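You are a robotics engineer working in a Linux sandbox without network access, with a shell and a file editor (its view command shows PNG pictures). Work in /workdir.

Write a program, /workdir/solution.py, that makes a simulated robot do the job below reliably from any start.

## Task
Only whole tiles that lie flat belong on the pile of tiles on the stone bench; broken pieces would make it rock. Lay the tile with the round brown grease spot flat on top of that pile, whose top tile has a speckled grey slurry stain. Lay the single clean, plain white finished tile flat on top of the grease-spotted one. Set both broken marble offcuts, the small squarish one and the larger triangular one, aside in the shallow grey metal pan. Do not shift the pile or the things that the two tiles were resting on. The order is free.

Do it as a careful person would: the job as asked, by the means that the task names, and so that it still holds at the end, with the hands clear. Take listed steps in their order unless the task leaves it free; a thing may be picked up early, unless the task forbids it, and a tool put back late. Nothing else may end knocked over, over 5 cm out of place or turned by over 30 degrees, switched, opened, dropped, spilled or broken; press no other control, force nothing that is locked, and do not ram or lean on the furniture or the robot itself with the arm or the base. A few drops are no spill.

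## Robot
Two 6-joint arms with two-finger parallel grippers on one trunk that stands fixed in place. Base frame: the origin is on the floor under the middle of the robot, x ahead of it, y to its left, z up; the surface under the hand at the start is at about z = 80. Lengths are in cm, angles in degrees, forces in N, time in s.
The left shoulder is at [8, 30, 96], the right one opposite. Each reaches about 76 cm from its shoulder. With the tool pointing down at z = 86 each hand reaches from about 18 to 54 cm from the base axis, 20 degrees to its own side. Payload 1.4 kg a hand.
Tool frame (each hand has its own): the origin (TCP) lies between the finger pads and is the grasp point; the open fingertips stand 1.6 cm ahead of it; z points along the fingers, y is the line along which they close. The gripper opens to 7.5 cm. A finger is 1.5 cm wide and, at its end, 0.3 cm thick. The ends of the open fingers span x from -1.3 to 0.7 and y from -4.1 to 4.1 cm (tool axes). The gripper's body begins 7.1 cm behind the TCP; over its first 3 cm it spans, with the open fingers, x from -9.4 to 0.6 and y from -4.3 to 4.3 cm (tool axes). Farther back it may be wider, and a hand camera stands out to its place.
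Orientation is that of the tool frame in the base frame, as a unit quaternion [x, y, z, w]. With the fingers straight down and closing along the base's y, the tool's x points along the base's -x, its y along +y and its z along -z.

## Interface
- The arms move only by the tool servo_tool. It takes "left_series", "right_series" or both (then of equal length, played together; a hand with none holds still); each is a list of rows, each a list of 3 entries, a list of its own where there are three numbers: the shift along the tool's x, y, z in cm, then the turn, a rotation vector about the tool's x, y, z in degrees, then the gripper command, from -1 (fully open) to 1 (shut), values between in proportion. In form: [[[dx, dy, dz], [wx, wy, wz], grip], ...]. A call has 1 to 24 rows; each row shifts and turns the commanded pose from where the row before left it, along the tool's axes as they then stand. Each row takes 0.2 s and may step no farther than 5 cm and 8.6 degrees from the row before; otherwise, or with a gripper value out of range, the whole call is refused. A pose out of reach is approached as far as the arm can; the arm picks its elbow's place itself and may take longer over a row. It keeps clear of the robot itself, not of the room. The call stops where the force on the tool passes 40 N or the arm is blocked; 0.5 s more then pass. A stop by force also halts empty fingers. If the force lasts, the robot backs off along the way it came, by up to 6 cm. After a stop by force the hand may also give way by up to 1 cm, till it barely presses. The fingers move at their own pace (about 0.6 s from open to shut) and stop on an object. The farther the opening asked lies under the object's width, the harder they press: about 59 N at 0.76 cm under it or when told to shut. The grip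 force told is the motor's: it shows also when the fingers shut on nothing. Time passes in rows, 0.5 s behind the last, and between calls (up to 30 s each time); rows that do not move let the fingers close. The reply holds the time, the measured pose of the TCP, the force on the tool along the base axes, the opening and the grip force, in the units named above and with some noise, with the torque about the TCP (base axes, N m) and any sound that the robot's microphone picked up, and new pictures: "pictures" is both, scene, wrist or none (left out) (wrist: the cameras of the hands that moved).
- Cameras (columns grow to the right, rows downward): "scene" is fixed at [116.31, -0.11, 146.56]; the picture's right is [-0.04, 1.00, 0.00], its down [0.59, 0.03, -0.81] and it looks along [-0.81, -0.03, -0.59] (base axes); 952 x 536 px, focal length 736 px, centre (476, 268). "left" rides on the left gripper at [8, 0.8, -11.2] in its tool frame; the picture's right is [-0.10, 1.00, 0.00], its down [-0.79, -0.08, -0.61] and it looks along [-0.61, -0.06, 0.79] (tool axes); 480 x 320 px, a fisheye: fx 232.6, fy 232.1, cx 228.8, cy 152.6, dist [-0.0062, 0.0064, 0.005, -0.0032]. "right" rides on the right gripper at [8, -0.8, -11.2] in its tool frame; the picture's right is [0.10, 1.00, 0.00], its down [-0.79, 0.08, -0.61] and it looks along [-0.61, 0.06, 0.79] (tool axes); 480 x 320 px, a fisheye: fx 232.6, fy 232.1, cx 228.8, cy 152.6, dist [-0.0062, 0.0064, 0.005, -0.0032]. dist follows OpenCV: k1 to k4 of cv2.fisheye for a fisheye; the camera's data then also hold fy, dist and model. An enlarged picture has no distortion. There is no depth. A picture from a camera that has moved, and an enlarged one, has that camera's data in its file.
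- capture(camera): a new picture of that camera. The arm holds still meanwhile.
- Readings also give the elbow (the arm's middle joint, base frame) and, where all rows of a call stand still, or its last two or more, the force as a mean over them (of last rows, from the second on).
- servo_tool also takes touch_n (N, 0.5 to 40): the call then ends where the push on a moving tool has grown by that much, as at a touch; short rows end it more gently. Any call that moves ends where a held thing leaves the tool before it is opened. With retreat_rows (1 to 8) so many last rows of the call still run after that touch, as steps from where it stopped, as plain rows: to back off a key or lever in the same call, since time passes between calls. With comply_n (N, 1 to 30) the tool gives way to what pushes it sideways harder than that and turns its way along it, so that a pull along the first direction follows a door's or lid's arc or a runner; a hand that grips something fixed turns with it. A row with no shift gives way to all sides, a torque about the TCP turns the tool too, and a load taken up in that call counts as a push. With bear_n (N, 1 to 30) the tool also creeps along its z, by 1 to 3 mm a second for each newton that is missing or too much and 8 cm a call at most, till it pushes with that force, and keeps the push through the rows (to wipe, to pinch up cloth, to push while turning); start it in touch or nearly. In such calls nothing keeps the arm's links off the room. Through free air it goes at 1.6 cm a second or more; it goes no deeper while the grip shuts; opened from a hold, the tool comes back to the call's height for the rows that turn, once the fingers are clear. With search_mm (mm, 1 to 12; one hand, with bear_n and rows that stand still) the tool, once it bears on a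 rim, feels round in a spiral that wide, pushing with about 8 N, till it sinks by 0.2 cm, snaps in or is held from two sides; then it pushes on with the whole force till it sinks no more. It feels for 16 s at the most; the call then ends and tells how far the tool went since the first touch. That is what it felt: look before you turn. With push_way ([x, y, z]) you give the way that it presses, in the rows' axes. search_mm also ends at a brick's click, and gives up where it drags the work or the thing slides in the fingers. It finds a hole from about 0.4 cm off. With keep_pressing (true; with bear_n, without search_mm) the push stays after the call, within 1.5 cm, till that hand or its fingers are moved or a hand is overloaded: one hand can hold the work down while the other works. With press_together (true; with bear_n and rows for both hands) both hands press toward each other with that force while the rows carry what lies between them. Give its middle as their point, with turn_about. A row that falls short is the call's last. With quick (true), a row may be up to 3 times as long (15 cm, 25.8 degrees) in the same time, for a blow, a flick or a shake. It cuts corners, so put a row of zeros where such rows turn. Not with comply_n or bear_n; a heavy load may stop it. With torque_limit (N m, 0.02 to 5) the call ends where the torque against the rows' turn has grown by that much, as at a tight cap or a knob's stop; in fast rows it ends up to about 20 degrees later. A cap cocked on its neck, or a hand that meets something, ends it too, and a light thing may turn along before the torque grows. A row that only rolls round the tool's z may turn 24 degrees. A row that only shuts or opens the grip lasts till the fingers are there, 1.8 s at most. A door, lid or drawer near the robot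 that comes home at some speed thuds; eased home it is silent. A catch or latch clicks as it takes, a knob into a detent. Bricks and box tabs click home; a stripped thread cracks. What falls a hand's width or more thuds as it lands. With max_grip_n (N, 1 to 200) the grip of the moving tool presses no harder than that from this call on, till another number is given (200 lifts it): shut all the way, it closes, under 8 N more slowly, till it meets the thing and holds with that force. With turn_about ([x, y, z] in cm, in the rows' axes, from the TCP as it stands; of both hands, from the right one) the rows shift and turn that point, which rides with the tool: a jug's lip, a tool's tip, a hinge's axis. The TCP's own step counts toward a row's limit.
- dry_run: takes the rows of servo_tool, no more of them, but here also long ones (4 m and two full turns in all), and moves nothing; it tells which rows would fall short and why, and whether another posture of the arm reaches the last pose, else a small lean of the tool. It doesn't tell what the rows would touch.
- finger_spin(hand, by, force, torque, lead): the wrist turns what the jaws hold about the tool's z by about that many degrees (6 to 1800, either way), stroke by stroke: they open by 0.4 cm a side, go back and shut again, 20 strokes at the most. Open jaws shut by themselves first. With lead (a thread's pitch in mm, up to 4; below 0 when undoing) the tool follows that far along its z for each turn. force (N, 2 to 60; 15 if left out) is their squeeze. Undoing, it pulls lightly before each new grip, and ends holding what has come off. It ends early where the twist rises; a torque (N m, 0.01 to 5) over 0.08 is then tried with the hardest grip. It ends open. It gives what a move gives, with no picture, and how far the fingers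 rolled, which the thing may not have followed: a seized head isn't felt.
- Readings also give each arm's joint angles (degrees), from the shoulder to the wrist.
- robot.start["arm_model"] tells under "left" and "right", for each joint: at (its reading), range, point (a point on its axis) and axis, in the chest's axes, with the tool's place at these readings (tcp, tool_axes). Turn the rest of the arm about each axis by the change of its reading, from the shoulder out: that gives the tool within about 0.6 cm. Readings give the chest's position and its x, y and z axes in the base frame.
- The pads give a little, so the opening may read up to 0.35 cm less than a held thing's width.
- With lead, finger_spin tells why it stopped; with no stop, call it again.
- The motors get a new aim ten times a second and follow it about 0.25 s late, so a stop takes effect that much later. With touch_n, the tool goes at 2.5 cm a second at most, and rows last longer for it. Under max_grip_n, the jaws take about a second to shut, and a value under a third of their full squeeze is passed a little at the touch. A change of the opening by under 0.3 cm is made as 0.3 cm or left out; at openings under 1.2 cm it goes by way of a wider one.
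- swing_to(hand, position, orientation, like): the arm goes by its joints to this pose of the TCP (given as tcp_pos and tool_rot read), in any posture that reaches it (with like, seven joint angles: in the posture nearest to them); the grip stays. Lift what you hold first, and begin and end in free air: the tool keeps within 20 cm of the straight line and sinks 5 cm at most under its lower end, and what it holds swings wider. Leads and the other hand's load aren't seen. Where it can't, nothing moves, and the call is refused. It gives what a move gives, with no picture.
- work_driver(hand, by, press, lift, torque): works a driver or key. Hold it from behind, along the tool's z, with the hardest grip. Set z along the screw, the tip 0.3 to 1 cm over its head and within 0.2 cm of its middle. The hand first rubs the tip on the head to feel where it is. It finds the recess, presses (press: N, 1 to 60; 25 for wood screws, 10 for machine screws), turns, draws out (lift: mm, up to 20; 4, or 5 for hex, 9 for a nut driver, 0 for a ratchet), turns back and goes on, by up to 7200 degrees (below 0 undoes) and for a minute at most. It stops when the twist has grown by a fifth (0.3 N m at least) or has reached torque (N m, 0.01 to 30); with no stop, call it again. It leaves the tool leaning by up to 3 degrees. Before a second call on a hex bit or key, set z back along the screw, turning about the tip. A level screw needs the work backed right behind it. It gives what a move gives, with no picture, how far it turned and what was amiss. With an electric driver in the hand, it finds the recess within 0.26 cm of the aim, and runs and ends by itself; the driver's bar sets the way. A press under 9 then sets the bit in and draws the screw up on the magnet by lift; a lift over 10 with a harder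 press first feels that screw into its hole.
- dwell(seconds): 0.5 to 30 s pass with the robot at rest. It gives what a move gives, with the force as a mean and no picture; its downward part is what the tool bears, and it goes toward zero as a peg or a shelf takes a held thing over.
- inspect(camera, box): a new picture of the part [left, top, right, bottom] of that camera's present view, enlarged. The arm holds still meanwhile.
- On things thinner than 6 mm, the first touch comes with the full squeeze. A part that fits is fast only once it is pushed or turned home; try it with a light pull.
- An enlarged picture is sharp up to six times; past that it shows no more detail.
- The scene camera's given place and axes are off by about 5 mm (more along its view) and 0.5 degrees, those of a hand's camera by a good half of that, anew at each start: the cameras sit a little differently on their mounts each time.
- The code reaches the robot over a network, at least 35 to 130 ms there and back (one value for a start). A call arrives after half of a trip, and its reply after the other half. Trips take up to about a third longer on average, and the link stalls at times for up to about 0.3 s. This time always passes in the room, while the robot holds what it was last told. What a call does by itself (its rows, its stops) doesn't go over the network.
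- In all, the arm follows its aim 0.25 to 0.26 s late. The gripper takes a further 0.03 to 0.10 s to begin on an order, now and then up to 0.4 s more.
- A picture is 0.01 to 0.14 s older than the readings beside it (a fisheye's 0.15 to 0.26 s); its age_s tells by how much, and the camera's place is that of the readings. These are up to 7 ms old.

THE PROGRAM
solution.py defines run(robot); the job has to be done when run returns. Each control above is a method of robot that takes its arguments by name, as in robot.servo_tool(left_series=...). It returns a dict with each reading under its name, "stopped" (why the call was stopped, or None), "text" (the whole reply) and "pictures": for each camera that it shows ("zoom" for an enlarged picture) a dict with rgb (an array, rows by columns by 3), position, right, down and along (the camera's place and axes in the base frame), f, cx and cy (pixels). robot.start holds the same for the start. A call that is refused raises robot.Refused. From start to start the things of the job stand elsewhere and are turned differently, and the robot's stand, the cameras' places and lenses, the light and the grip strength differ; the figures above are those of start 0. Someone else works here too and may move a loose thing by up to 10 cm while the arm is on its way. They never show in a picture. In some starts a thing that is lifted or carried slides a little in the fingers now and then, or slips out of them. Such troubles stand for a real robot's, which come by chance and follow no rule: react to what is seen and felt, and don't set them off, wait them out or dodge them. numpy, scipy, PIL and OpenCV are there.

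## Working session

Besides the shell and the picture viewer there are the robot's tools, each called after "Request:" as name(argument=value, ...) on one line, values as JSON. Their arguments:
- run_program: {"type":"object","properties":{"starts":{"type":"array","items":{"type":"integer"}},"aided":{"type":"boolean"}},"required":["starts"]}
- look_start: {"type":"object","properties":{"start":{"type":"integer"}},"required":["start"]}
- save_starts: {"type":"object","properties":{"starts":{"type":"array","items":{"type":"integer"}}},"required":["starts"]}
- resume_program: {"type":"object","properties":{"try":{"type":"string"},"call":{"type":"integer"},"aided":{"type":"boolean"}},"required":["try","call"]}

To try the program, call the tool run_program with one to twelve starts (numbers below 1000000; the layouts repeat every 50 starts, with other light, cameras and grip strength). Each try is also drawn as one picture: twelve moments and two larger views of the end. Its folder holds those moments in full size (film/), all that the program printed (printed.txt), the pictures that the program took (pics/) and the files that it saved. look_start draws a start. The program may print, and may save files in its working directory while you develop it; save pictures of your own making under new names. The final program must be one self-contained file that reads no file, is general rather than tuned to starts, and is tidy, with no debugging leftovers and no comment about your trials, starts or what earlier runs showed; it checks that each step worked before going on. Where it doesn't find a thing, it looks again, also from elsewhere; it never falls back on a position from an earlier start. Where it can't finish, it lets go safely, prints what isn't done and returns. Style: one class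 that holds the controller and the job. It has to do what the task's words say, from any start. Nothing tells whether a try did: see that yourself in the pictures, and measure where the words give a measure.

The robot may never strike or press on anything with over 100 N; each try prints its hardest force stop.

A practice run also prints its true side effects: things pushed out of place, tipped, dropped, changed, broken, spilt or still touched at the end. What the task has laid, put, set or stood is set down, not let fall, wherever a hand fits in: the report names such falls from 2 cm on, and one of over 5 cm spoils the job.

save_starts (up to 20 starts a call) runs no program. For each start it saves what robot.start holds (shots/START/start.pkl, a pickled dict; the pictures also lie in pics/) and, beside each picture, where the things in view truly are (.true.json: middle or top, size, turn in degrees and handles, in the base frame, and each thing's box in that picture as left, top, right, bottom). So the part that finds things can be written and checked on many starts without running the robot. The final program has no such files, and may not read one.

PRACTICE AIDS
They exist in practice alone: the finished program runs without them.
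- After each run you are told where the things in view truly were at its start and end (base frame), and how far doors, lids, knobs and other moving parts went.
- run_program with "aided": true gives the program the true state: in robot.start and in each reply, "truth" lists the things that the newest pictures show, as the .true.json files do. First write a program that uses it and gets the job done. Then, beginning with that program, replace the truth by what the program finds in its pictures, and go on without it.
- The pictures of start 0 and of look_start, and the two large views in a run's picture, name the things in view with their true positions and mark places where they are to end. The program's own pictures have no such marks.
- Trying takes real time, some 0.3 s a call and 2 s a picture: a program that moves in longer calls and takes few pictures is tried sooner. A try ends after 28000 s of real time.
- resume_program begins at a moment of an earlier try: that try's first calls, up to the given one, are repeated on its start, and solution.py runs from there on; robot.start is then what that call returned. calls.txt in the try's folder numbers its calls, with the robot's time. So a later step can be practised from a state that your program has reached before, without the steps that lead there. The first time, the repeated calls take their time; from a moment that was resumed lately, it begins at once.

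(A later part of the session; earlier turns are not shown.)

```bash
cd /workdir && ls && wc -l src/*.py && cat build.sh && cat devsol.py && cat devjob.py
```

```text
__pycache__
build.sh
ctl.py
dev.py
devjob.py
devsol.py
dropdev.py
drops.py
e1.py
e10.py
e2.py
e3.py
e4.py
e5.py
e6.py
e7.py
e8.py
e9.py
ed.py
fallback1.py
fallback2.py
grid.py
kin.py
lg.sh
m1.py
main.py
mont.py
off.py
pics
runs
shots
slips.py
sm.sh
solution.py
src
src_bak1
src_bak2
src_bak3
src_bak4
src_bak5
start0
summ.py
t1.py
t10.py
t11.py
t12.py
t13.py
t14.py
t15.py
t16.py
t17.py
t18.py
t19.py
t2.py
t20.py
t21.py
t22.py
t23.py
t24.py
t25.py
t26.py
t27.py
t28.py
t29.py
t3.py
t30.py
t31.py
t32.py
t33.py
t34.py
t35.py
t36.py
t37.py
t38.py
t38.txt
t39.py
t4.py
t40.py
t41.py
t42.py
t43.py
t44.py
t45.py
t46.py
t5.py
t6.py
t7.py
t8.py
t9.py
tum.py
tum2.py
tum3.py
tum4.py
tum5.py
v
   256 src/00_head.py
   141 src/10_kin.py
   291 src/20_est.py
   331 src/30_find.py
    79 src/40_space.py
   195 src/50_move.py
   251 src/60_tiles.py
   255 src/70_offcuts.py
    93 src/80_job.py
  1892 total
#!/bin/bash
cat /workdir/src/*.py > /workdir/main.py
import sys;sys.path.insert(0,'/workdir')
from devjob import *
def run(robot): devrun(robot)
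import sys;sys.path.insert(0,'/workdir')
from off import *
import os,traceback,copy
def named(lst):
    d={}
    for t in lst:
        n={'slurry-stained tile':'pile','settling pan':'pan','drying rack':'rack','spare polishing wheel':'wheel'}.get(t['name'],t['name'])
        if n=='marble offcut': n='small offcut' if max(t['size'])<5 else 'triangular offcut'
        d[n]=t
    return d
class Dev(TileJob):
    n=0;calls=0;T={};log=[];draw=True
    def call(self,control,**a):
        self.calls+=1
        if self.calls>700: raise SystemExit('too many calls')
        if not hasattr(self,'cmd'): self.cmd={h:self.reading(h) for h in HANDS};self.soft=[]
        r=super().call(control,**a)
        for h in HANDS:
            for d,w,g in a.get(h+'_series',[]): self.cmd[h]=self.cmd[h]@pose(d,turn(w))
            if h+'_series' in a: self.soft.append((self.calls,h,self.joints_for(h,self.cmd[h]),self.joints_for(h,self.reading(h)),self.strains(h,self.reading(h))[2],place(self.tool(h))))
        if control in('capture','inspect'):
            if 'truth' in r:
                tr=r['truth'];self.T={**self.T,**named(tr['things'] if isinstance(tr,dict) else tr)}
            self.log.append((control,a,{k:v for k,v in r.items() if k!='text'},self.calls,copy.deepcopy({k:getattr(self,k) for k in('state','doubt','things','arms','stacked','setbacks','T','stains','last_places')})))
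        if r.get('stopped'): print('   STOPPED',self.calls,r['stopped'])
        return r
    def err(self,t):
        n={'rack':'rack','wheel':'wheel'}.get(t.kind,t.name)
        if n not in self.T: return ''
        T=self.T[n];w=self.where(t);c=apply(w,np.array([[0,0,-(t.height if t.name!='pile' else 1)/2]]))[0]
        return '%s/%.1f'%(np.round(c-T['centre'],2),(heading(w)+(0 if t.name in OFFCUTS else 90)-T['yaw']+90)%180-90)+(' tilt %.1f/%s'%(np.degrees(np.arccos(min(1,w[2,2]))),T['tilt']) if T['tilt'] or w[2,2]<.9999 else '')
    def observe(self,view,things,*a,**k):
        things=list(things);before={h:self.tool(h) for h in HANDS}
        sh=super().observe(view,things,*a,**k)
        self.n+=1
        if not sh: return sh
        if self.draw: cv2.imwrite('o%04d_%s.jpg'%(self.calls,view.source),overlay(self,view,[t for t in self.things.values() if t.kind!='pan'],2 if view.source!='scene' else 1))
        print(' obs',self.calls,view.source[0],'' if view.source=='scene' else 'd%.1f'%norm(step_between(before[view.source],self.tool(view.source))[:3]),' | '.join('%s %.2f %s'%(str(t.name)[:4] if t.kind in('marble','offcut') else t.kind,sh[t.name],self.err(t)) for t in things if t.name in sh))
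        return sh
    def reach(self,hand,goal,pace=2.,settle=0):
        super().reach(hand,goal,pace,settle)
        print(' reach',hand,'call',self.calls,place(goal),'miss',step_between(goal,self.tool(hand)),'F',self.reply[hand+'_contact_force'],'w',self.width(hand))
    def grip(self,hand,opening,steps=1):
        a=self.tool(hand);super().grip(hand,opening,steps)
        print(' grip',hand,'call',self.calls,opening,'->',self.width(hand),self.reply[hand+'_grip_force'],'moved',step_between(a,self.tool(hand)),'F',self.reply[hand+'_contact_force'])
    def bear(self,hand,share):
        a=self.tool(hand);r=super().bear(hand,share)
        print(' bear',hand,'call',self.calls,share,'moved',step_between(a,self.tool(hand)),'F',self.reply[hand+'_contact_force'],self.reply[hand+'_grip_force']);return r
    def dump(self): pickle.dump((self.robot.start,self.log),open('log.pkl','wb'));pickle.dump(self.soft,open('soft.pkl','wb'))

    def find_pan(self,views):
        r=super().find_pan(views);print('FIND pan',self.calls,len(views),r,r and self.err(self.things['pan']));return r
    def confirm_pan(self,v):
        r=super().confirm_pan(v);print('FIND confirm pan',self.calls,r,self.err(self.things['pan']));return r
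    def find_offcut(self,name,views):
        r=super().find_offcut(name,views);print('FIND',name,self.calls,len(views),r,r and self.err(self.things[name]));return r
    def find_tile(self,name,views):
        r=super().find_tile(name,views);print('FIND',name,self.calls,len(views),r,r and self.err(self.things[name]));return r
    def fit_slab(self,outline,views,near):
        r=super().fit_slab(outline,views,near);print('FIND slab',self.calls,len(outline),'%.3f'%r[0],place(r[1]),r[1][:3,2]);return r
for _n in 'rake_offcut take_tile lay_tile release_tile push_tile take_offcut set_offcut_down review put_back bring'.split():
    def _w(self,*a,_n=_n,**k):
        print('##',_n,self.calls,'t=%.0f'%self.reply['t'],[getattr(x,'name',x) for x in a if not isinstance(x,np.ndarray)]);return getattr(TileJob,_n)(self,*a,**k)
    setattr(Dev,_n,_w)
def devrun(robot,draw=True):
    sys.stdout=open('dev.txt','w',buffering=1)
    j=Dev(robot);j.draw=draw;t0=time.process_time()
    try: j.work()
    except (Exception,SystemExit): traceback.print_exc(file=sys.stdout)
    print('END calls',j.calls,'t=%.0f'%j.reply['t'],'cpu %.0f'%(time.process_time()-t0))
    j.dump();sys.stdout.close();sys.stdout=sys.__stdout__
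    print(''.join(l for l in open('dev.txt') if l.startswith(('Setback','Not done','Done','END','Traceback','   STOP')))[-1200:])

def upgrade(j):
    for t in j.things.values(): t.fallen=getattr(t,'fallen',False)
    j.stains=j.stains or {'pile':.2,TILES[0]:.4,TILES[1]:.03}
def snap(run,s,call):
    st,log=logged(run,s);j=Dev(Record(start=st));j.draw=False
    for c,a,r,n,d in log:
        if n==call:
            j.__dict__.update(d);j.reply=r;j.calls=n;upgrade(j)
            return j,j.view(a['camera'],r['pictures']['zoom' if c=='inspect' else a['camera']])

def devresume(robot,run,s,call,review=False):
    sys.stdout=open('dev.txt','w',buffering=1)
    j,v=snap(run,s,call);start=j.robot.start;j.draw=True
    class Wrap:
        def __getattr__(s,k): return start if k=='start' else getattr(robot,k)
    j.robot=Wrap();j.survey=j.review if review else (lambda:0);t0=time.process_time()
    try: j.work()
    except (Exception,SystemExit): traceback.print_exc(file=sys.stdout)
    print('END calls',j.calls,'t=%.0f'%j.reply['t'],'cpu %.0f'%(time.process_time()-t0))
    j.dump();sys.stdout.close();sys.stdout=sys.__stdout__
    print(''.join(l for l in open('dev.txt') if l.startswith(('Setback','Not done','Done','END','Traceback','   STOP')))[-1200:])
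```

```bash
cd /workdir && cat src/00_head.py src/10_kin.py src/20_est.py
```

```text
"""Lay two whole tiles on the pile and set two offcuts aside in the pan.

The tiles are wider than the jaws, so each is pinched by its faces where it overhangs
its support, laid on the pile with the pinched end overhanging, and pushed flush.
The offcuts are picked up from above.

One Kalman filter holds the places of all things and the errors of the arms and cameras;
every picture updates it by matching the things' edges.  Lengths are in cm, angles in
degrees, and a pose is a 4 x 4 matrix in the base frame.
"""
from collections import Counter
from functools import reduce
from itertools import product
from types import SimpleNamespace as Record

import cv2
import numpy as np
from scipy.ndimage import gaussian_filter, gaussian_filter1d, map_coordinates, maximum_filter, maximum_filter1d
from scipy.spatial import ConvexHull
from scipy.spatial.transform import Rotation

HANDS = ("left", "right")
SIDES = {"left": 1, "right": -1}
JOINTS = [0, 1, 3, 4, 5, 6]
UP = np.array([0.0, 0.0, 1.0])
BENCH = 80.0
SLAB = 1.0
OPEN = 7.5
ROW = (4.9, 8.5)


def rectangle(length, width):
    return np.array([[1, 1], [-1, 1], [-1, -1], [1, -1]]) * [length / 2, width / 2]


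# Outlines run anticlockwise about a thing's origin, which is the middle of its top face.
TILE = rectangle(15.0, 12.0)
PAN = rectangle(16.7, 12.7)
PAN_HEIGHT, PAN_FLOOR, PAN_WALL = 2.2, 0.2, 0.4
RACK = rectangle(15.0, 16.4)
WHEEL = 5.0 * np.array([[np.cos(a), np.sin(a)] for a in np.arange(24) * np.pi / 12])
OFFCUTS = {
    "triangular offcut": np.array([[-4.68, -1.63], [5.22, -1.63], [-0.54, 3.26]]),
    "small offcut": np.array([[-1.71, -1.23], [1.96, -1.23], [1.47, 1.62], [-1.99, 0.78]]),
}
TILES = ("grease-spotted tile", "finished tile")
TILE_MASS, OFFCUT_MASS = 0.49, 0.05
TIPS = np.arange(0, 15.1, 2.5)
RUN_UP = 2.5
RAKE = 1.4
TRUNK = (rectangle(22.0, 90.0), 0.0, 93.0)
UNSURVEYED = (rectangle(60.0, 120.0) + [65, 0], BENCH, BENCH + 15)

# The part of the bench that is searched for loose things, and the places (with yaw and pitch)
# from which the left hand looks over it; the right hand's are their mirror images.
WITHIN_REACH = (20, 64, -54, 46)
TILE_REGION = (28, 84, -50, 56)
OUTLOOKS = [((44, 20, 28), -10, 62), ((37, 9, 23), -25, 79), ((34, 30, 21), 0, 85), ((30, 44, 22), 30, 75)]

# The score from which a match counts as that offcut; small outlines are more easily mimicked.
LIKENESS = {"triangular offcut": 0.68, "small offcut": 0.83}

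# The share of a thing's visible edges that must be found for it to count as seen.
FOUND = 0.55

# How often the job may be taken up anew, in all and for any one thing.
ATTEMPTS, PATIENCE = 30, 8

# A finger is a wedge-shaped plate.  By tool z: its far edge in x, and its thickness.
FINGER_Z = [-6.7, -4.9, -4.4, -3.6, -1.0, 1.6]
FINGER_X = [-9.4, -9.4, -7.0, -5.5, -3.0, -0.55]
FINGER_THICK = [2.3, 2.3, 2.0, 1.6, 0.7, 0.3]
FINGER_EDGE = 0.6
FINGER_TIP = 1.6

# Degrees that each joint's motor yields per N m, and by which friction holds the joint back.
SOFTNESS = np.array([0.72, 0.72, 0.72, 5.7, 5.7, 5.7])
FRICTION = np.array([0.15, 0.55, 0.35, 0.2, 0.2, 0.2])

# Standard deviations that the filter starts with.
ARM_DOUBT = [1.5] * 6 + [0.1, 0.15, 0.4, 0.5, 0.8] + [0.6] * 3 + [0.7] * 3 + [0.15] * 3
ARM_GIVE = [0.05, 0.05, 0.5, 0.7, 0.5]
DRIFT_DOUBT = [0.15] * 3 + [0.3] * 3
MOUNT_DOUBT = [0.25] * 3 + [0.3] * 3
SCENE_DOUBT = [0.7] * 3 + [0.5] * 3


# ------------------------------------------------------------------ geometry

def turn(vector):
    """Rotation matrices of rotation vectors."""
    vector = np.array(vector, float)
    matrix = Rotation.from_rotvec(vector.reshape(-1, 3), degrees=True).as_matrix()
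    return matrix.reshape(vector.shape + (3,))


def pose(position=(0, 0, 0), rotation=np.eye(3)):
    position, rotation = np.asarray(position, float), np.asarray(rotation)
    result = np.zeros(np.broadcast_shapes(position.shape[:-1], rotation.shape[:-2]) + (4, 4))
    result[..., :3, :3], result[..., :3, 3], result[..., 3, 3] = rotation, position, 1.0
    return result


def hand_pose(position, yaw, pitch, roll=0):
    """A tool that points to the yaw and dips by the pitch; unrolled, its jaws close sideways."""
    yaw, pitch, roll = (np.array(angle)[..., None] for angle in (yaw, pitch, roll))
    return pose(position, turn(yaw * UP) @ turn((90 + pitch) * [0, 1, 0]) @ turn(roll * UP))


def place(poses):
    return poses[..., :3, 3]


def axes(poses):
    return poses[..., :3, :3]


def heading(poses):
    return np.degrees(np.arctan2(poses[..., 1, 0], poses[..., 0, 0]))


def apply(poses, points):
    return points @ np.swapaxes(axes(poses), -1, -2) + place(poses)[..., None, :]


def shifted(poses, shift):
    return pose(place(poses) + shift, axes(poses))


def nudged(poses, step):
    """Poses shifted and turned about their own origins by six-vectors in base axes."""
    return pose(place(poses) + step[..., :3], turn(step[..., 3:]) @ axes(poses))


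def levelled(where):
    """A tile's pose laid level, with its x axis pointing away from the robot."""
    return pose(place(where), turn(((heading(where) + 90) % 180 - 90) * UP))


def tipped(where, pivot, angle):
    """A tile's pose with the near end raised about a line on its underside, at x = pivot."""
    hinge = pose([pivot, 0, -SLAB])
    return where @ hinge @ pose(rotation=turn([0, angle, 0])) @ np.linalg.inv(hinge)


def step_between(start, end):
    """The six-vector by which start must be nudged to become end."""
    rotation = axes(end) @ np.swapaxes(axes(start), -1, -2)
    vector = Rotation.from_matrix(rotation.reshape(-1, 3, 3)).as_rotvec(degrees=True)
    return np.concatenate([place(end) - place(start), vector.reshape(rotation.shape[:-1])], -1)


def lever(arm):
    """How a nudge of one pose moves another that rides on it at the given offset."""
    matrix = np.eye(6)
    matrix[:3, 3:] = np.radians(np.cross(np.eye(3), arm)).T
    return matrix


def norm(vectors):
    return np.linalg.norm(vectors, axis=-1)


def unit(vectors):
    return vectors / (norm(vectors)[..., None] + 1e-9)


def at_height(outline, z):
    return np.concatenate([outline, np.full(outline.shape[:-1] + (1,), float(z))], -1)


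def slab_corners(outline):
    return np.concatenate([at_height(outline, 0), at_height(outline, -SLAB)])


def grounded(outline, poses):
    """A slab's poses, raised or lowered until its lowest corner is on the bench."""
    return shifted(poses, (BENCH - apply(poses, slab_corners(outline))[..., 2:].min(-2)) * UP)


def around(where, reach):
    """The square region about a pose, as its bounds in x and y."""
    x, y, _ = place(where)
    return x - reach, x + reach, y - reach, y + reach


def outward(outline):
    """Outward normals of an outline's sides."""
    sides = unit(np.roll(outline, -1, 0) - outline)
    return np.stack([sides[:, 1], -sides[:, 0]], -1)


def outside(outline, points):
    """How far points lie outside a convex outline; below zero inside."""
    x, y = np.moveaxis(points[..., :2], -1, 0).copy()
    return reduce(np.maximum, (normal[0] * x + normal[1] * y - normal @ corner
                               for corner, normal in zip(outline, outward(outline))))


def distance(solid, points):
    """Signed distance of points from an upright prism (outline, bottom, top)."""
    outline, bottom, top = solid
    beside = outside(outline, points)
    over = np.maximum(points[..., 2] - top, bottom - points[..., 2])
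    return (np.hypot(np.maximum(beside, 0), np.maximum(over, 0))
            + np.minimum(np.maximum(beside, over), 0))


def pixels(picture, camera, points):
    """Where points show in a picture taken from the camera pose."""
    local = (points - place(camera)) @ axes(camera)
    if "dist" in picture:
        radius = norm(local[..., :2]) + 1e-9
        angle = np.arctan2(radius, local[..., 2])
        bend = 1 + sum(k * angle ** (2 * i + 2) for i, k in enumerate(picture["dist"]))
        scale = np.where(angle < 1.08, angle * bend, 9.0) / radius
    else:
        scale = 1 / np.maximum(local[..., 2], 1e-3)
    focal = [picture["f"], picture.get("fy", picture["f"])]
    return local[..., :2] * scale[..., None] * focal + [picture["cx"] - 0.5, picture["cy"] - 0.5]


def in_frame(image, spots, border=3):
    return ((spots > border) & (spots < np.array(image.shape[1::-1]) - 1 - border)).all(-1)


def sample(image, spots):
    return map_coordinates(image, [spots[..., 1], spots[..., 0]], order=1, mode="nearest")


class Setback(Exception):
    """A step did not work out and has to be tried anew."""


class TileJob:
    """The controller of both arms and the job that they do."""

    def __init__(self, robot):
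        self.robot = robot
        self.reply = robot.start
        self.random = np.random.default_rng(0)
        self.state, self.doubt = np.zeros(0), np.zeros((0, 0))
        self.scene_slot = self.new_slot(SCENE_DOUBT)
        self.scene = robot.start["pictures"]["scene"]
        self.arms = {hand: self.describe_arm(hand) for hand in HANDS}
        self.things = {}
        self.last_places = {}
        self.stains = {}
        self.stacked = []
        self.setbacks = Counter()

    @property
    def top(self):
        """The name of the pile's uppermost tile that lies flush."""
        return ("pile", *self.stacked)[-1]

    # -------------------------------------------------------------- kinematics

    def describe_arm(self, hand):
        start = self.robot.start
        model = start["arm_model"][hand]
        chest = pose(start["chest position"], np.transpose(start["chest axes"]))
        arm = Record(
            at=np.array(model["at"])[JOINTS],
            limits=np.array(model["range"])[JOINTS],
            points=apply(chest, np.array(model["point"])[JOINTS]),
            axes=unit(np.array(model["axis"])[JOINTS] @ axes(chest).T),
            tool=chest @ pose(model["tcp"], Rotation.from_matrix(
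                np.transpose(model["tool_axes"])).as_matrix()),
            slot=self.new_slot(ARM_DOUBT + DRIFT_DOUBT),
            mount_slot=self.new_slot(MOUNT_DOUBT),
            opening=OPEN, load=None, borne=0.0, lead=np.zeros(6), seen_at=self.reading(hand))
        self.state[arm.slot[6:11]] = ARM_GIVE
        reach = np.linalg.lstsq(np.c_[arm.axes[4], -arm.axes[5]],
                                arm.points[5] - arm.points[4], rcond=None)[0]
        wrist = arm.points[4] + reach[0] * arm.axes[4]
        arm.wrist = (wrist - place(arm.tool)) @ axes(arm.tool)
        arm.links = norm(np.diff([*arm.points[1:4], wrist], axis=0))
        pointing = arm.tool[:3, 2]
        arm.signs = np.sign([arm.axes[0, 2], 1, 1, 1,
                             arm.axes[4] @ np.cross(pointing, arm.axes[1]),
                             arm.axes[5] @ pointing])
        arm.zero = arm.at - arm.signs * self.link_angles(arm, arm.tool)
        arm.mount = np.linalg.inv(self.reading(hand)) @ self.stated_camera(start["pictures"][hand])
        return arm

    @staticmethod
    def link_angles(arm, tools):
        """Closed-form angles between the links; not a number where out of reach."""
        wrist = place(tools) + axes(tools) @ arm.wrist - arm.points[0]
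        swing = np.arctan2(wrist[..., 1], wrist[..., 0])
        ahead = np.stack([np.cos(swing), np.sin(swing), 0 * swing], -1)
        side = np.cross(UP, ahead)
        along_side = np.einsum("...i,...ij->...j", side, axes(tools))
        pitch = np.arctan2((tools[..., :3, 2] * ahead).sum(-1), tools[..., 2, 2])
        pitch = (pitch + np.pi / 2) % (2 * np.pi) - np.pi / 2
        upper, fore, last = arm.links
        shoulder = arm.points[1] - arm.points[0]
        out = norm(wrist[..., :2]) - norm(shoulder[:2]) - last * np.sin(pitch)
        high = wrist[..., 2] - shoulder[2] - last * np.cos(pitch)
        cosine = (out ** 2 + high ** 2 - upper ** 2 - fore ** 2) / (2 * upper * fore)
        elbow = np.arccos(np.where(np.abs(cosine) < 1, cosine, np.nan))
        lift = np.arctan2(out, high) - np.arctan2(fore * np.sin(elbow), upper + fore * np.cos(elbow))
        return np.degrees(np.stack([
            swing, lift, elbow, pitch - lift - elbow,
            np.arcsin(np.clip(along_side[..., 2], -1, 1)),
            np.arctan2(along_side[..., 0], along_side[..., 1])], -1))

    def joints_for(self, hand, tools):
        arm = self.arms[hand]
        return arm.zero + arm.signs * self.link_angles(arm, tools)

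    def forward(self, hand, joints):
        """Tool poses, and the joints' points and axes, at these joint angles."""
        arm = self.arms[hand]
        moved, points, directions = pose(np.zeros(joints.shape[:-1] + (3,))), [], []
        for i, (point, axis) in enumerate(zip(arm.points, arm.axes)):
            points.append(axes(moved) @ point + place(moved))
            directions.append(axes(moved) @ axis)
            rotation = turn(axis * (joints[..., i:i + 1] - arm.at[i]))
            moved = moved @ pose(point - rotation @ point, rotation)
        return moved @ arm.tool, np.stack(points, -2), np.stack(directions, -2)

    def leeway(self, hand, tools, tiles=None):
        """Degrees that the joints have to spare when the hand is truly at these poses, also
        while they bear tiles at the given poses."""
        low, high = self.arms[hand].limits.T + [[0, 0, 28, 0, 12, 0], [0, 0, 0, 0, -12, 0]]
        readings = self.to_reading(hand, tools)
        aims = [self.joints_for(hand, readings)]
        if tiles is not None:
            aims.append(aims[0] - SOFTNESS * self.strains(hand, readings, (TILE_MASS, place(tiles)))[2])
        return np.nan_to_num(np.minimum(aims - low, high - aims).min((0, -1)), nan=-90)

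    def stretch(self, hand, tools):
        """A cost for reaching far out, where the joints' friction and give tell most."""
        return 0.07 * np.maximum(norm((place(tools) - self.arms[hand].points[0])[..., :2]) - 52, 0) ** 2

    # -------------------------------------------------------------- readings and their errors

    def reading(self, hand):
        rotation = Rotation.from_quat(self.reply[hand + "_tool_rot"]).as_matrix()
        return pose(self.reply[hand + "_tcp_pos"], rotation)

    def width(self, hand):
        return self.reply[hand + "_width"]

    def strains(self, hand, tools, burden=None):
        """How a degree at each joint nudges the tool, and the joints' torques in N m from the
        arm's own weight and from its load or a supposed burden (mass, centre)."""
        arm = self.arms[hand]
        joints = self.joints_for(hand, tools)
        _, points, directions = self.forward(hand, np.where(np.isnan(joints), arm.at, joints))
        swings = np.radians(np.cross(directions, place(tools)[..., None, :] - points))

        def torques(link, mass, centre):
            moments = np.cross(centre[..., None, :] - points, -0.0981 * mass * UP)
            return (moments * directions).sum(-1) * (np.arange(6) <= link)

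        own = (torques(1, 1.5, points[..., 1:3, :].mean(-2)) + torques(2, 1.0, points[..., 2:4, :].mean(-2))
               + torques(3, 0.9, place(tools @ pose(arm.wrist)))
< truncated lines 361-414 >
....pose)) if thing.holder else np.eye(6)) * deviations
        self.doubt[np.ix_(thing.slot, thing.slot)] += gain @ gain.T

    def add_thing(self, name, kind, outline, height, where, deviations, mass=0.0):
        slot = self.things[name].slot if name in self.things else self.new_slot(deviations)
        thing = Record(name=name, kind=kind, outline=outline, height=height, pose=where,
                       slot=slot, mass=mass, holder=None, fallen=False)
        self.things[name] = thing
        self.set_doubt(thing, deviations)
        return thing

    def forget(self, name):
        """Give up a thing's pose, but keep it in mind as a place to search."""
        if name in self.things:
            self.last_places[name] = self.things.pop(name).pose

    def where(self, thing):
        return thing.pose if thing.holder is None else self.tool(thing.holder) @ thing.pose

    def age_drift(self, hand):
        """The farther an arm has moved, the less is known of its drift."""
        arm, now = self.arms[hand], self.reading(hand)
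        step = step_between(arm.seen_at, now)
        keep = np.exp(-(norm(step[:3]) + 0.3 * norm(step[3:]) + 0.5) / 25)
        drift = arm.slot[-6:]
        self.state[drift] *= keep
        self.doubt[drift] *= keep
        self.doubt[:, drift] *= keep
        self.doubt[drift, drift] += (1 - keep ** 2) * np.square(DRIFT_DOUBT)
        arm.seen_at = now

    def hand_gain(self, hand, point):
        """How the filter's state nudges a pose that rides on the hand at this point."""
        gain = np.zeros((6, len(self.state)))
        reading = self.reading(hand)
        gain[:, self.arms[hand].slot] = lever(point - place(reading)) @ self.error_basis(hand, reading)
        return gain

    def thing_gain(self, thing):
        if thing.holder is None:
            gain, frame = np.zeros((6, len(self.state))), np.eye(3)
        else:
            gain = self.hand_gain(thing.holder, place(self.where(thing)))
            frame = axes(self.tool(thing.holder))
        gain[:, thing.slot] = np.kron(np.eye(2), frame)
        return gain

    @staticmethod
    def stated_camera(picture):
        frame = np.transpose([picture["right"], picture["down"], picture["along"]])
        return pose(picture["position"], Rotation.from_matrix(frame).as_matrix())

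    def camera(self, source):
        """Where a camera truly is."""
        if source == "scene":
            return nudged(self.stated_camera(self.scene), self.state[self.scene_slot])
        arm = self.arms[source]
        return self.tool(source) @ nudged(arm.mount, self.state[arm.mount_slot])

    def camera_gain(self, source):
        if source == "scene":
            gain = np.zeros((6, len(self.state)))
            gain[:, self.scene_slot] = np.eye(6)
        else:
            gain = self.hand_gain(source, place(self.camera(source)))
            gain[:, self.arms[source].mount_slot] = np.kron(np.eye(2), axes(self.tool(source)))
        return gain

    def correct(self, change):
        """Add a change to the state; the things' shares go straight into their poses."""
        self.state = self.state + change
        for thing in self.things.values():
            thing.pose = nudged(thing.pose, self.state[thing.slot])
            self.state[thing.slot] = 0

    # -------------------------------------------------------------- matching edges

    def view(self, source, picture):
        """A picture as channels in which the edges of each kind of thing have about unit contrast."""
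        rgb = cv2.GaussianBlur(picture["rgb"].astype(np.float32), (0, 0), 0.6)
        grey = rgb.mean(2)
        tint = np.median(rgb[..., 2]) / np.median(rgb[..., 0])
        wood = (tint * rgb[..., 0] - rgb[..., 2]) / (grey + 25)
        channels = {"marble": grey / 35, "offcut": np.log(grey + 10) / 0.35, "pan": np.log(grey + 10) / 0.12,
                    "rack": np.minimum(wood, 0.35) / 0.1, "wheel": -grey / 14}
        return self.refresh(Record(source=source, picture=picture, reply=self.reply,
                                   rgb=rgb, grey=grey, channels=channels))

    def refresh(self, view):
        """Note in a view where its camera and the arms now are."""
        view.camera = self.camera(view.source)
        view.arms = {hand: self.arm_balls(hand, self.tool(hand), self.width(hand)) for hand in HANDS}
        return view

    def edges(self, thing, eye):
        """The edges of a thing that show from the eye, as start, end and a direction that
        points to the edge's outer side, in the thing's own axes."""
        top, foot = at_height(thing.outline, 0), at_height(thing.outline, -thing.height)
        normals = at_height(outward(thing.outline), 0)
        facing = ((eye - top) * normals).sum(1) > 0
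        found = []
        for i, normal in enumerate(normals):
            j = (i + 1) % len(top)
            if thing.kind != "wheel" and eye[2] > 0.5 and not (thing.kind == "rack" and facing[i]):
                found.append((top[i], top[j], normal))
            if facing[i] and thing.height <= SLAB:
                found.append((foot[i], foot[j], -UP))
                if eye[2] <= 0.5:
                    found.append((top[i], top[j], UP))
            if facing[i] != facing[j] and thing.kind in ("rack", "wheel"):
                found.append((top[j], foot[j] + 1.2 * UP, normals[j if facing[i] else i]))
        return found

    def edge_points(self, view, thing):
        """Points along a thing's edges that nothing hides, each with its edge's directions."""
        where = self.where(thing)
        rows = []
        for start, end, out in self.edges(thing, place(np.linalg.inv(where) @ view.camera)):
            count = int(np.clip(norm(end - start) * 2, 8, 20))
            rows += [(start + share * (end - start), unit(end - start), out)
                     for share in np.linspace(0.08, 0.92, count)]
        rows = np.array(rows).reshape(-1, 3, 3)
        return rows[self.visible(view, apply(where, rows[:, 0]), thing)]

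    def visible(self, view, points, own=None):
        """Which points lie in the picture with no arm and no other thing in front of them."""
        eye = place(view.camera)
        rays, reach = unit(eye - points), norm(eye - points)
        path = points[:, None] + np.geomspace(0.5, 24, 22)[:, None] * rays[:, None]
        within = np.geomspace(0.5, 24, 22) < reach[:, None]
        result = ~in_frame(view.grey, pixels(view.picture, view.camera, points))
        for thing in self.things.values():
            if thing is not own and thing.kind != "pan":
                result |= ((distance(self.prism(thing), path) < 0.02) & within).any(1)
        for hand, (centres, radii) in view.arms.items():
            offsets = centres - eye
            radii = np.where(norm(offsets) < radii + 5, 0, radii + (0.55 if hand == view.source else 1.2))
            depth = -rays @ offsets.T
            miss = np.square(offsets).sum(1) - np.square(depth)
            result |= ((miss < radii ** 2) & (depth > 0) & (depth < reach[:, None])).any(1)
        return ~result

    def edge_profiles(self, view, camera, poses, seen, offsets):
        """For each edge point: the contrast at pixel offsets across the edge, and how
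        nudges of the camera and of the things move the point across it."""
        profiles, slopes, scales = [], [], []
        for k, (where, (thing, rows)) in enumerate(zip(poses, seen)):
            points = apply(where, rows[:, 0])
            spots = pixels(view.picture, camera, points)
            motion = np.stack([pixels(view.picture, camera, points + 0.01 * axis) - spots
                               for axis in np.eye(3)], 1) / 0.01
            along, out = (np.einsum("ni,nij->nj", rows[:, i] @ axes(where).T, motion) for i in (1, 2))
            across = unit(along[:, ::-1] * [1, -1])
            across *= np.sign((across * out).sum(1))[:, None]
            push = np.einsum("nij,nj->ni", motion, across)
            slope = np.zeros((len(points), 6 + 6 * len(seen)))
            slope[:, :6] = -np.c_[push, np.radians(np.cross(points - place(camera), push))]
            slope[:, 6 + 6 * k:12 + 6 * k] = np.c_[push, np.radians(np.cross(points - place(where), push))]
            line = spots[:, None] + offsets[:, None] * across[:, None]
            image = view.channels[thing.kind]
            inner = sample(image, line - across[:, None])
            profile = inner - sample(image, line + across[:, None])
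            if thing.kind in ("marble", "offcut"):
                lit = (rows[:, 2, 2:] == 0) & (not thing.fallen)
                profile = np.where(lit, profile * np.clip(inner - 2.6, 0, 1), np.abs(profile))
            profiles.append(profile * in_frame(image, line, 1))
            slopes.append(slope)
            scales.append(norm(push))
        return np.concatenate(profiles), np.concatenate(slopes), np.concatenate(scales)

    def best_guess(self, merit, offsets, slopes):
        """Anneal over the filter's uncertainty for the nudges that put most points on edges."""
        _, strength, directions = np.linalg.svd(slopes, full_matrices=False)
        directions = directions[strength > 0.3 * np.sqrt(len(slopes))]
        if not len(directions):
            return np.zeros(slopes.shape[1])
        slopes = slopes @ directions.T
        pitch = offsets[1] - offsets[0]
        crowd = self.random.normal(0, 1.2, (3000, len(directions)))
        crowd[0] = 0
        rows = np.arange(len(slopes))
        for blur in np.geomspace(max(offsets[-1] / 10, 1.0), 0.7, 7):
            soft = gaussian_filter1d(maximum_filter1d(merit, int(blur / pitch) | 1, axis=1),
                                     blur / pitch, axis=1, mode="constant")
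            soft[:, [0, -1]] = 0
            index = np.clip((crowd @ slopes.T - offsets[0]) / pitch + 0.5, 0, len(offsets) - 1).astype(int)
            score = soft[rows, index].sum(1) / 4 - np.square(crowd).sum(1) / 2
            best = crowd[np.argsort(-score)[:60]]
            spread = np.linalg.inv(np.eye(len(directions)) + slopes.T @ slopes / (len(rows) * blur ** 2))
            jumps = self.random.multivariate_normal(np.zeros(len(spread)), spread * 0.4, 1500)
            pairs = best[self.random.integers(60, size=(3, 1500))]
            crowd = np.r_[best, pairs[0] + 0.5 * (pairs[1] - pairs[2]) * (np.arange(1500) % 2)[:, None] + jumps]
        return best[0] @ directions

    def match(self, view, things):
        """Fit the things' edges to a picture.  Gives the fit and, by name, the share of each
        thing's visible edges that was found."""
        camera = view.camera
        seen = [(thing, self.edge_points(view, thing)) for thing in things]
        seen = [(thing, rows) for thing, rows in seen if len(rows) >= 8]
        if not seen:
            return None, {}
        poses = [self.where(thing) for thing, _ in seen]
        gain = np.concatenate([self.camera_gain(view.source)] + [self.thing_gain(t) for t, _ in seen])
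        root = np.linalg.cholesky(gain @ self.doubt @ gain.T + 1e-6 * np.eye(len(gain)))

        def profiles_at(guess, offsets):
            steps = (root @ guess).reshape(-1, 6)
            profiles, slopes, scales = self.edge_profiles(
                view, nudged(camera, steps[0]), nudged(np.array(poses), steps[1:]), seen, offsets)
            return profiles, slopes @ root, scales

        guess = np.zeros(len(gain))
        reach = np.clip(3.5 * norm(profiles_at(guess, np.zeros(1))[1]).max(), 5, 90)
        offsets = np.arange(-reach, reach, 0.5)
        profiles, slopes, _ = profiles_at(guess, offsets)
        worth = np.concatenate([np.where(rows[:, 2, 2] < 0, 0.4, 1.0) for _, rows in seen])
        guess = self.best_guess(worth[:, None] * np.tanh(np.maximum(profiles - 0.1, 0)), offsets, slopes)
        slack = np.concatenate([np.full(len(rows), 0.12 if thing.kind in ("rack", "wheel") else 0.03)
                                for thing, rows in seen])
        for window in (5.0, 3.5, 2.5, 2.0, 2.0):
            offsets = np.arange(-window, window + 0.01, 0.125)
            profiles, slopes, scales = profiles_at(guess, offsets)
            peaks = (profiles[:, 1:-1] >= profiles[:, :-2]) & (profiles[:, 1:-1] > profiles[:, 2:])
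            merit = peaks * np.tanh(profiles[:, 1:-1]) * np.exp(-np.square(offsets[1:-1] / window))
            index = merit.argmax(1)
            miss = offsets[index + 1]
            found = (merit.max(1) > 0) & (profiles[np.arange(len(miss)), index + 1] > 0.3)
            noise = np.hypot(0.35, slack * scales)
            change = np.zeros(len(guess))
            for _ in range(4):
                rest = miss - slopes @ change
                weight = found / (1 + np.square(rest / (noise * window / 1.5))) / (8 * noise ** 2)
                information = np.eye(len(guess)) + (slopes.T * weight) @ slopes
                change = np.linalg.solve(information, (slopes.T * weight) @ miss - guess)
            guess = guess + change
        found &= np.abs(miss - slopes @ change) < np.maximum(2 * noise, 1.0)
        shares = {}
        for (thing, rows), hits in zip(seen, np.split(found, np.cumsum([len(r) for _, r in seen]))):
            level = rows[:, 2, 2] == 0
            shares[thing.name] = max(hits.mean(), hits[level].mean() if level.sum() >= 12 else 0)
        return Record(gain=gain, root=root, guess=guess, information=information), shares

    def observe(self, view, things, need=FOUND):
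        """Update the filter with those of the things that the picture shows where they are
        expected.  Gives, by name, the share of edges found; hidden things are left out."""
        if view.source != "scene":
            self.age_drift(view.source)
        self.refresh(view)
        result, things = {}, list(things)
        while things:
            fit, shares = self.match(view, things)
            result.update(shares)
            if not shares:
                break
            worst = min(shares, key=shares.get)
            if shares[worst] >= need:
                link = self.doubt @ np.linalg.solve(fit.root, fit.gain).T
                self.doubt -= link @ (np.eye(len(fit.guess)) - np.linalg.inv(fit.information)) @ link.T
                self.correct(link @ fit.guess)
                self.refresh(view)
                break
            things = [thing for thing in things if thing.name != worst]
        return result

    def take_in(self, view):
        """Observe all that a picture shows: the tiles together, then each other thing by itself."""
        covered = ("pile", *self.stacked)[:-1]
        things = [thing for name, thing in self.things.items() if name != "pan" and name not in covered]
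        tiles = [thing for thing in things if thing.name in ("pile", *TILES) and thing.holder is None]
        shares = self.observe(view, tiles)
        for thing in things:
            if thing.name not in ("pile", *TILES) or thing.holder:
                shares.update(self.observe(view, [thing]))
        return shares
```

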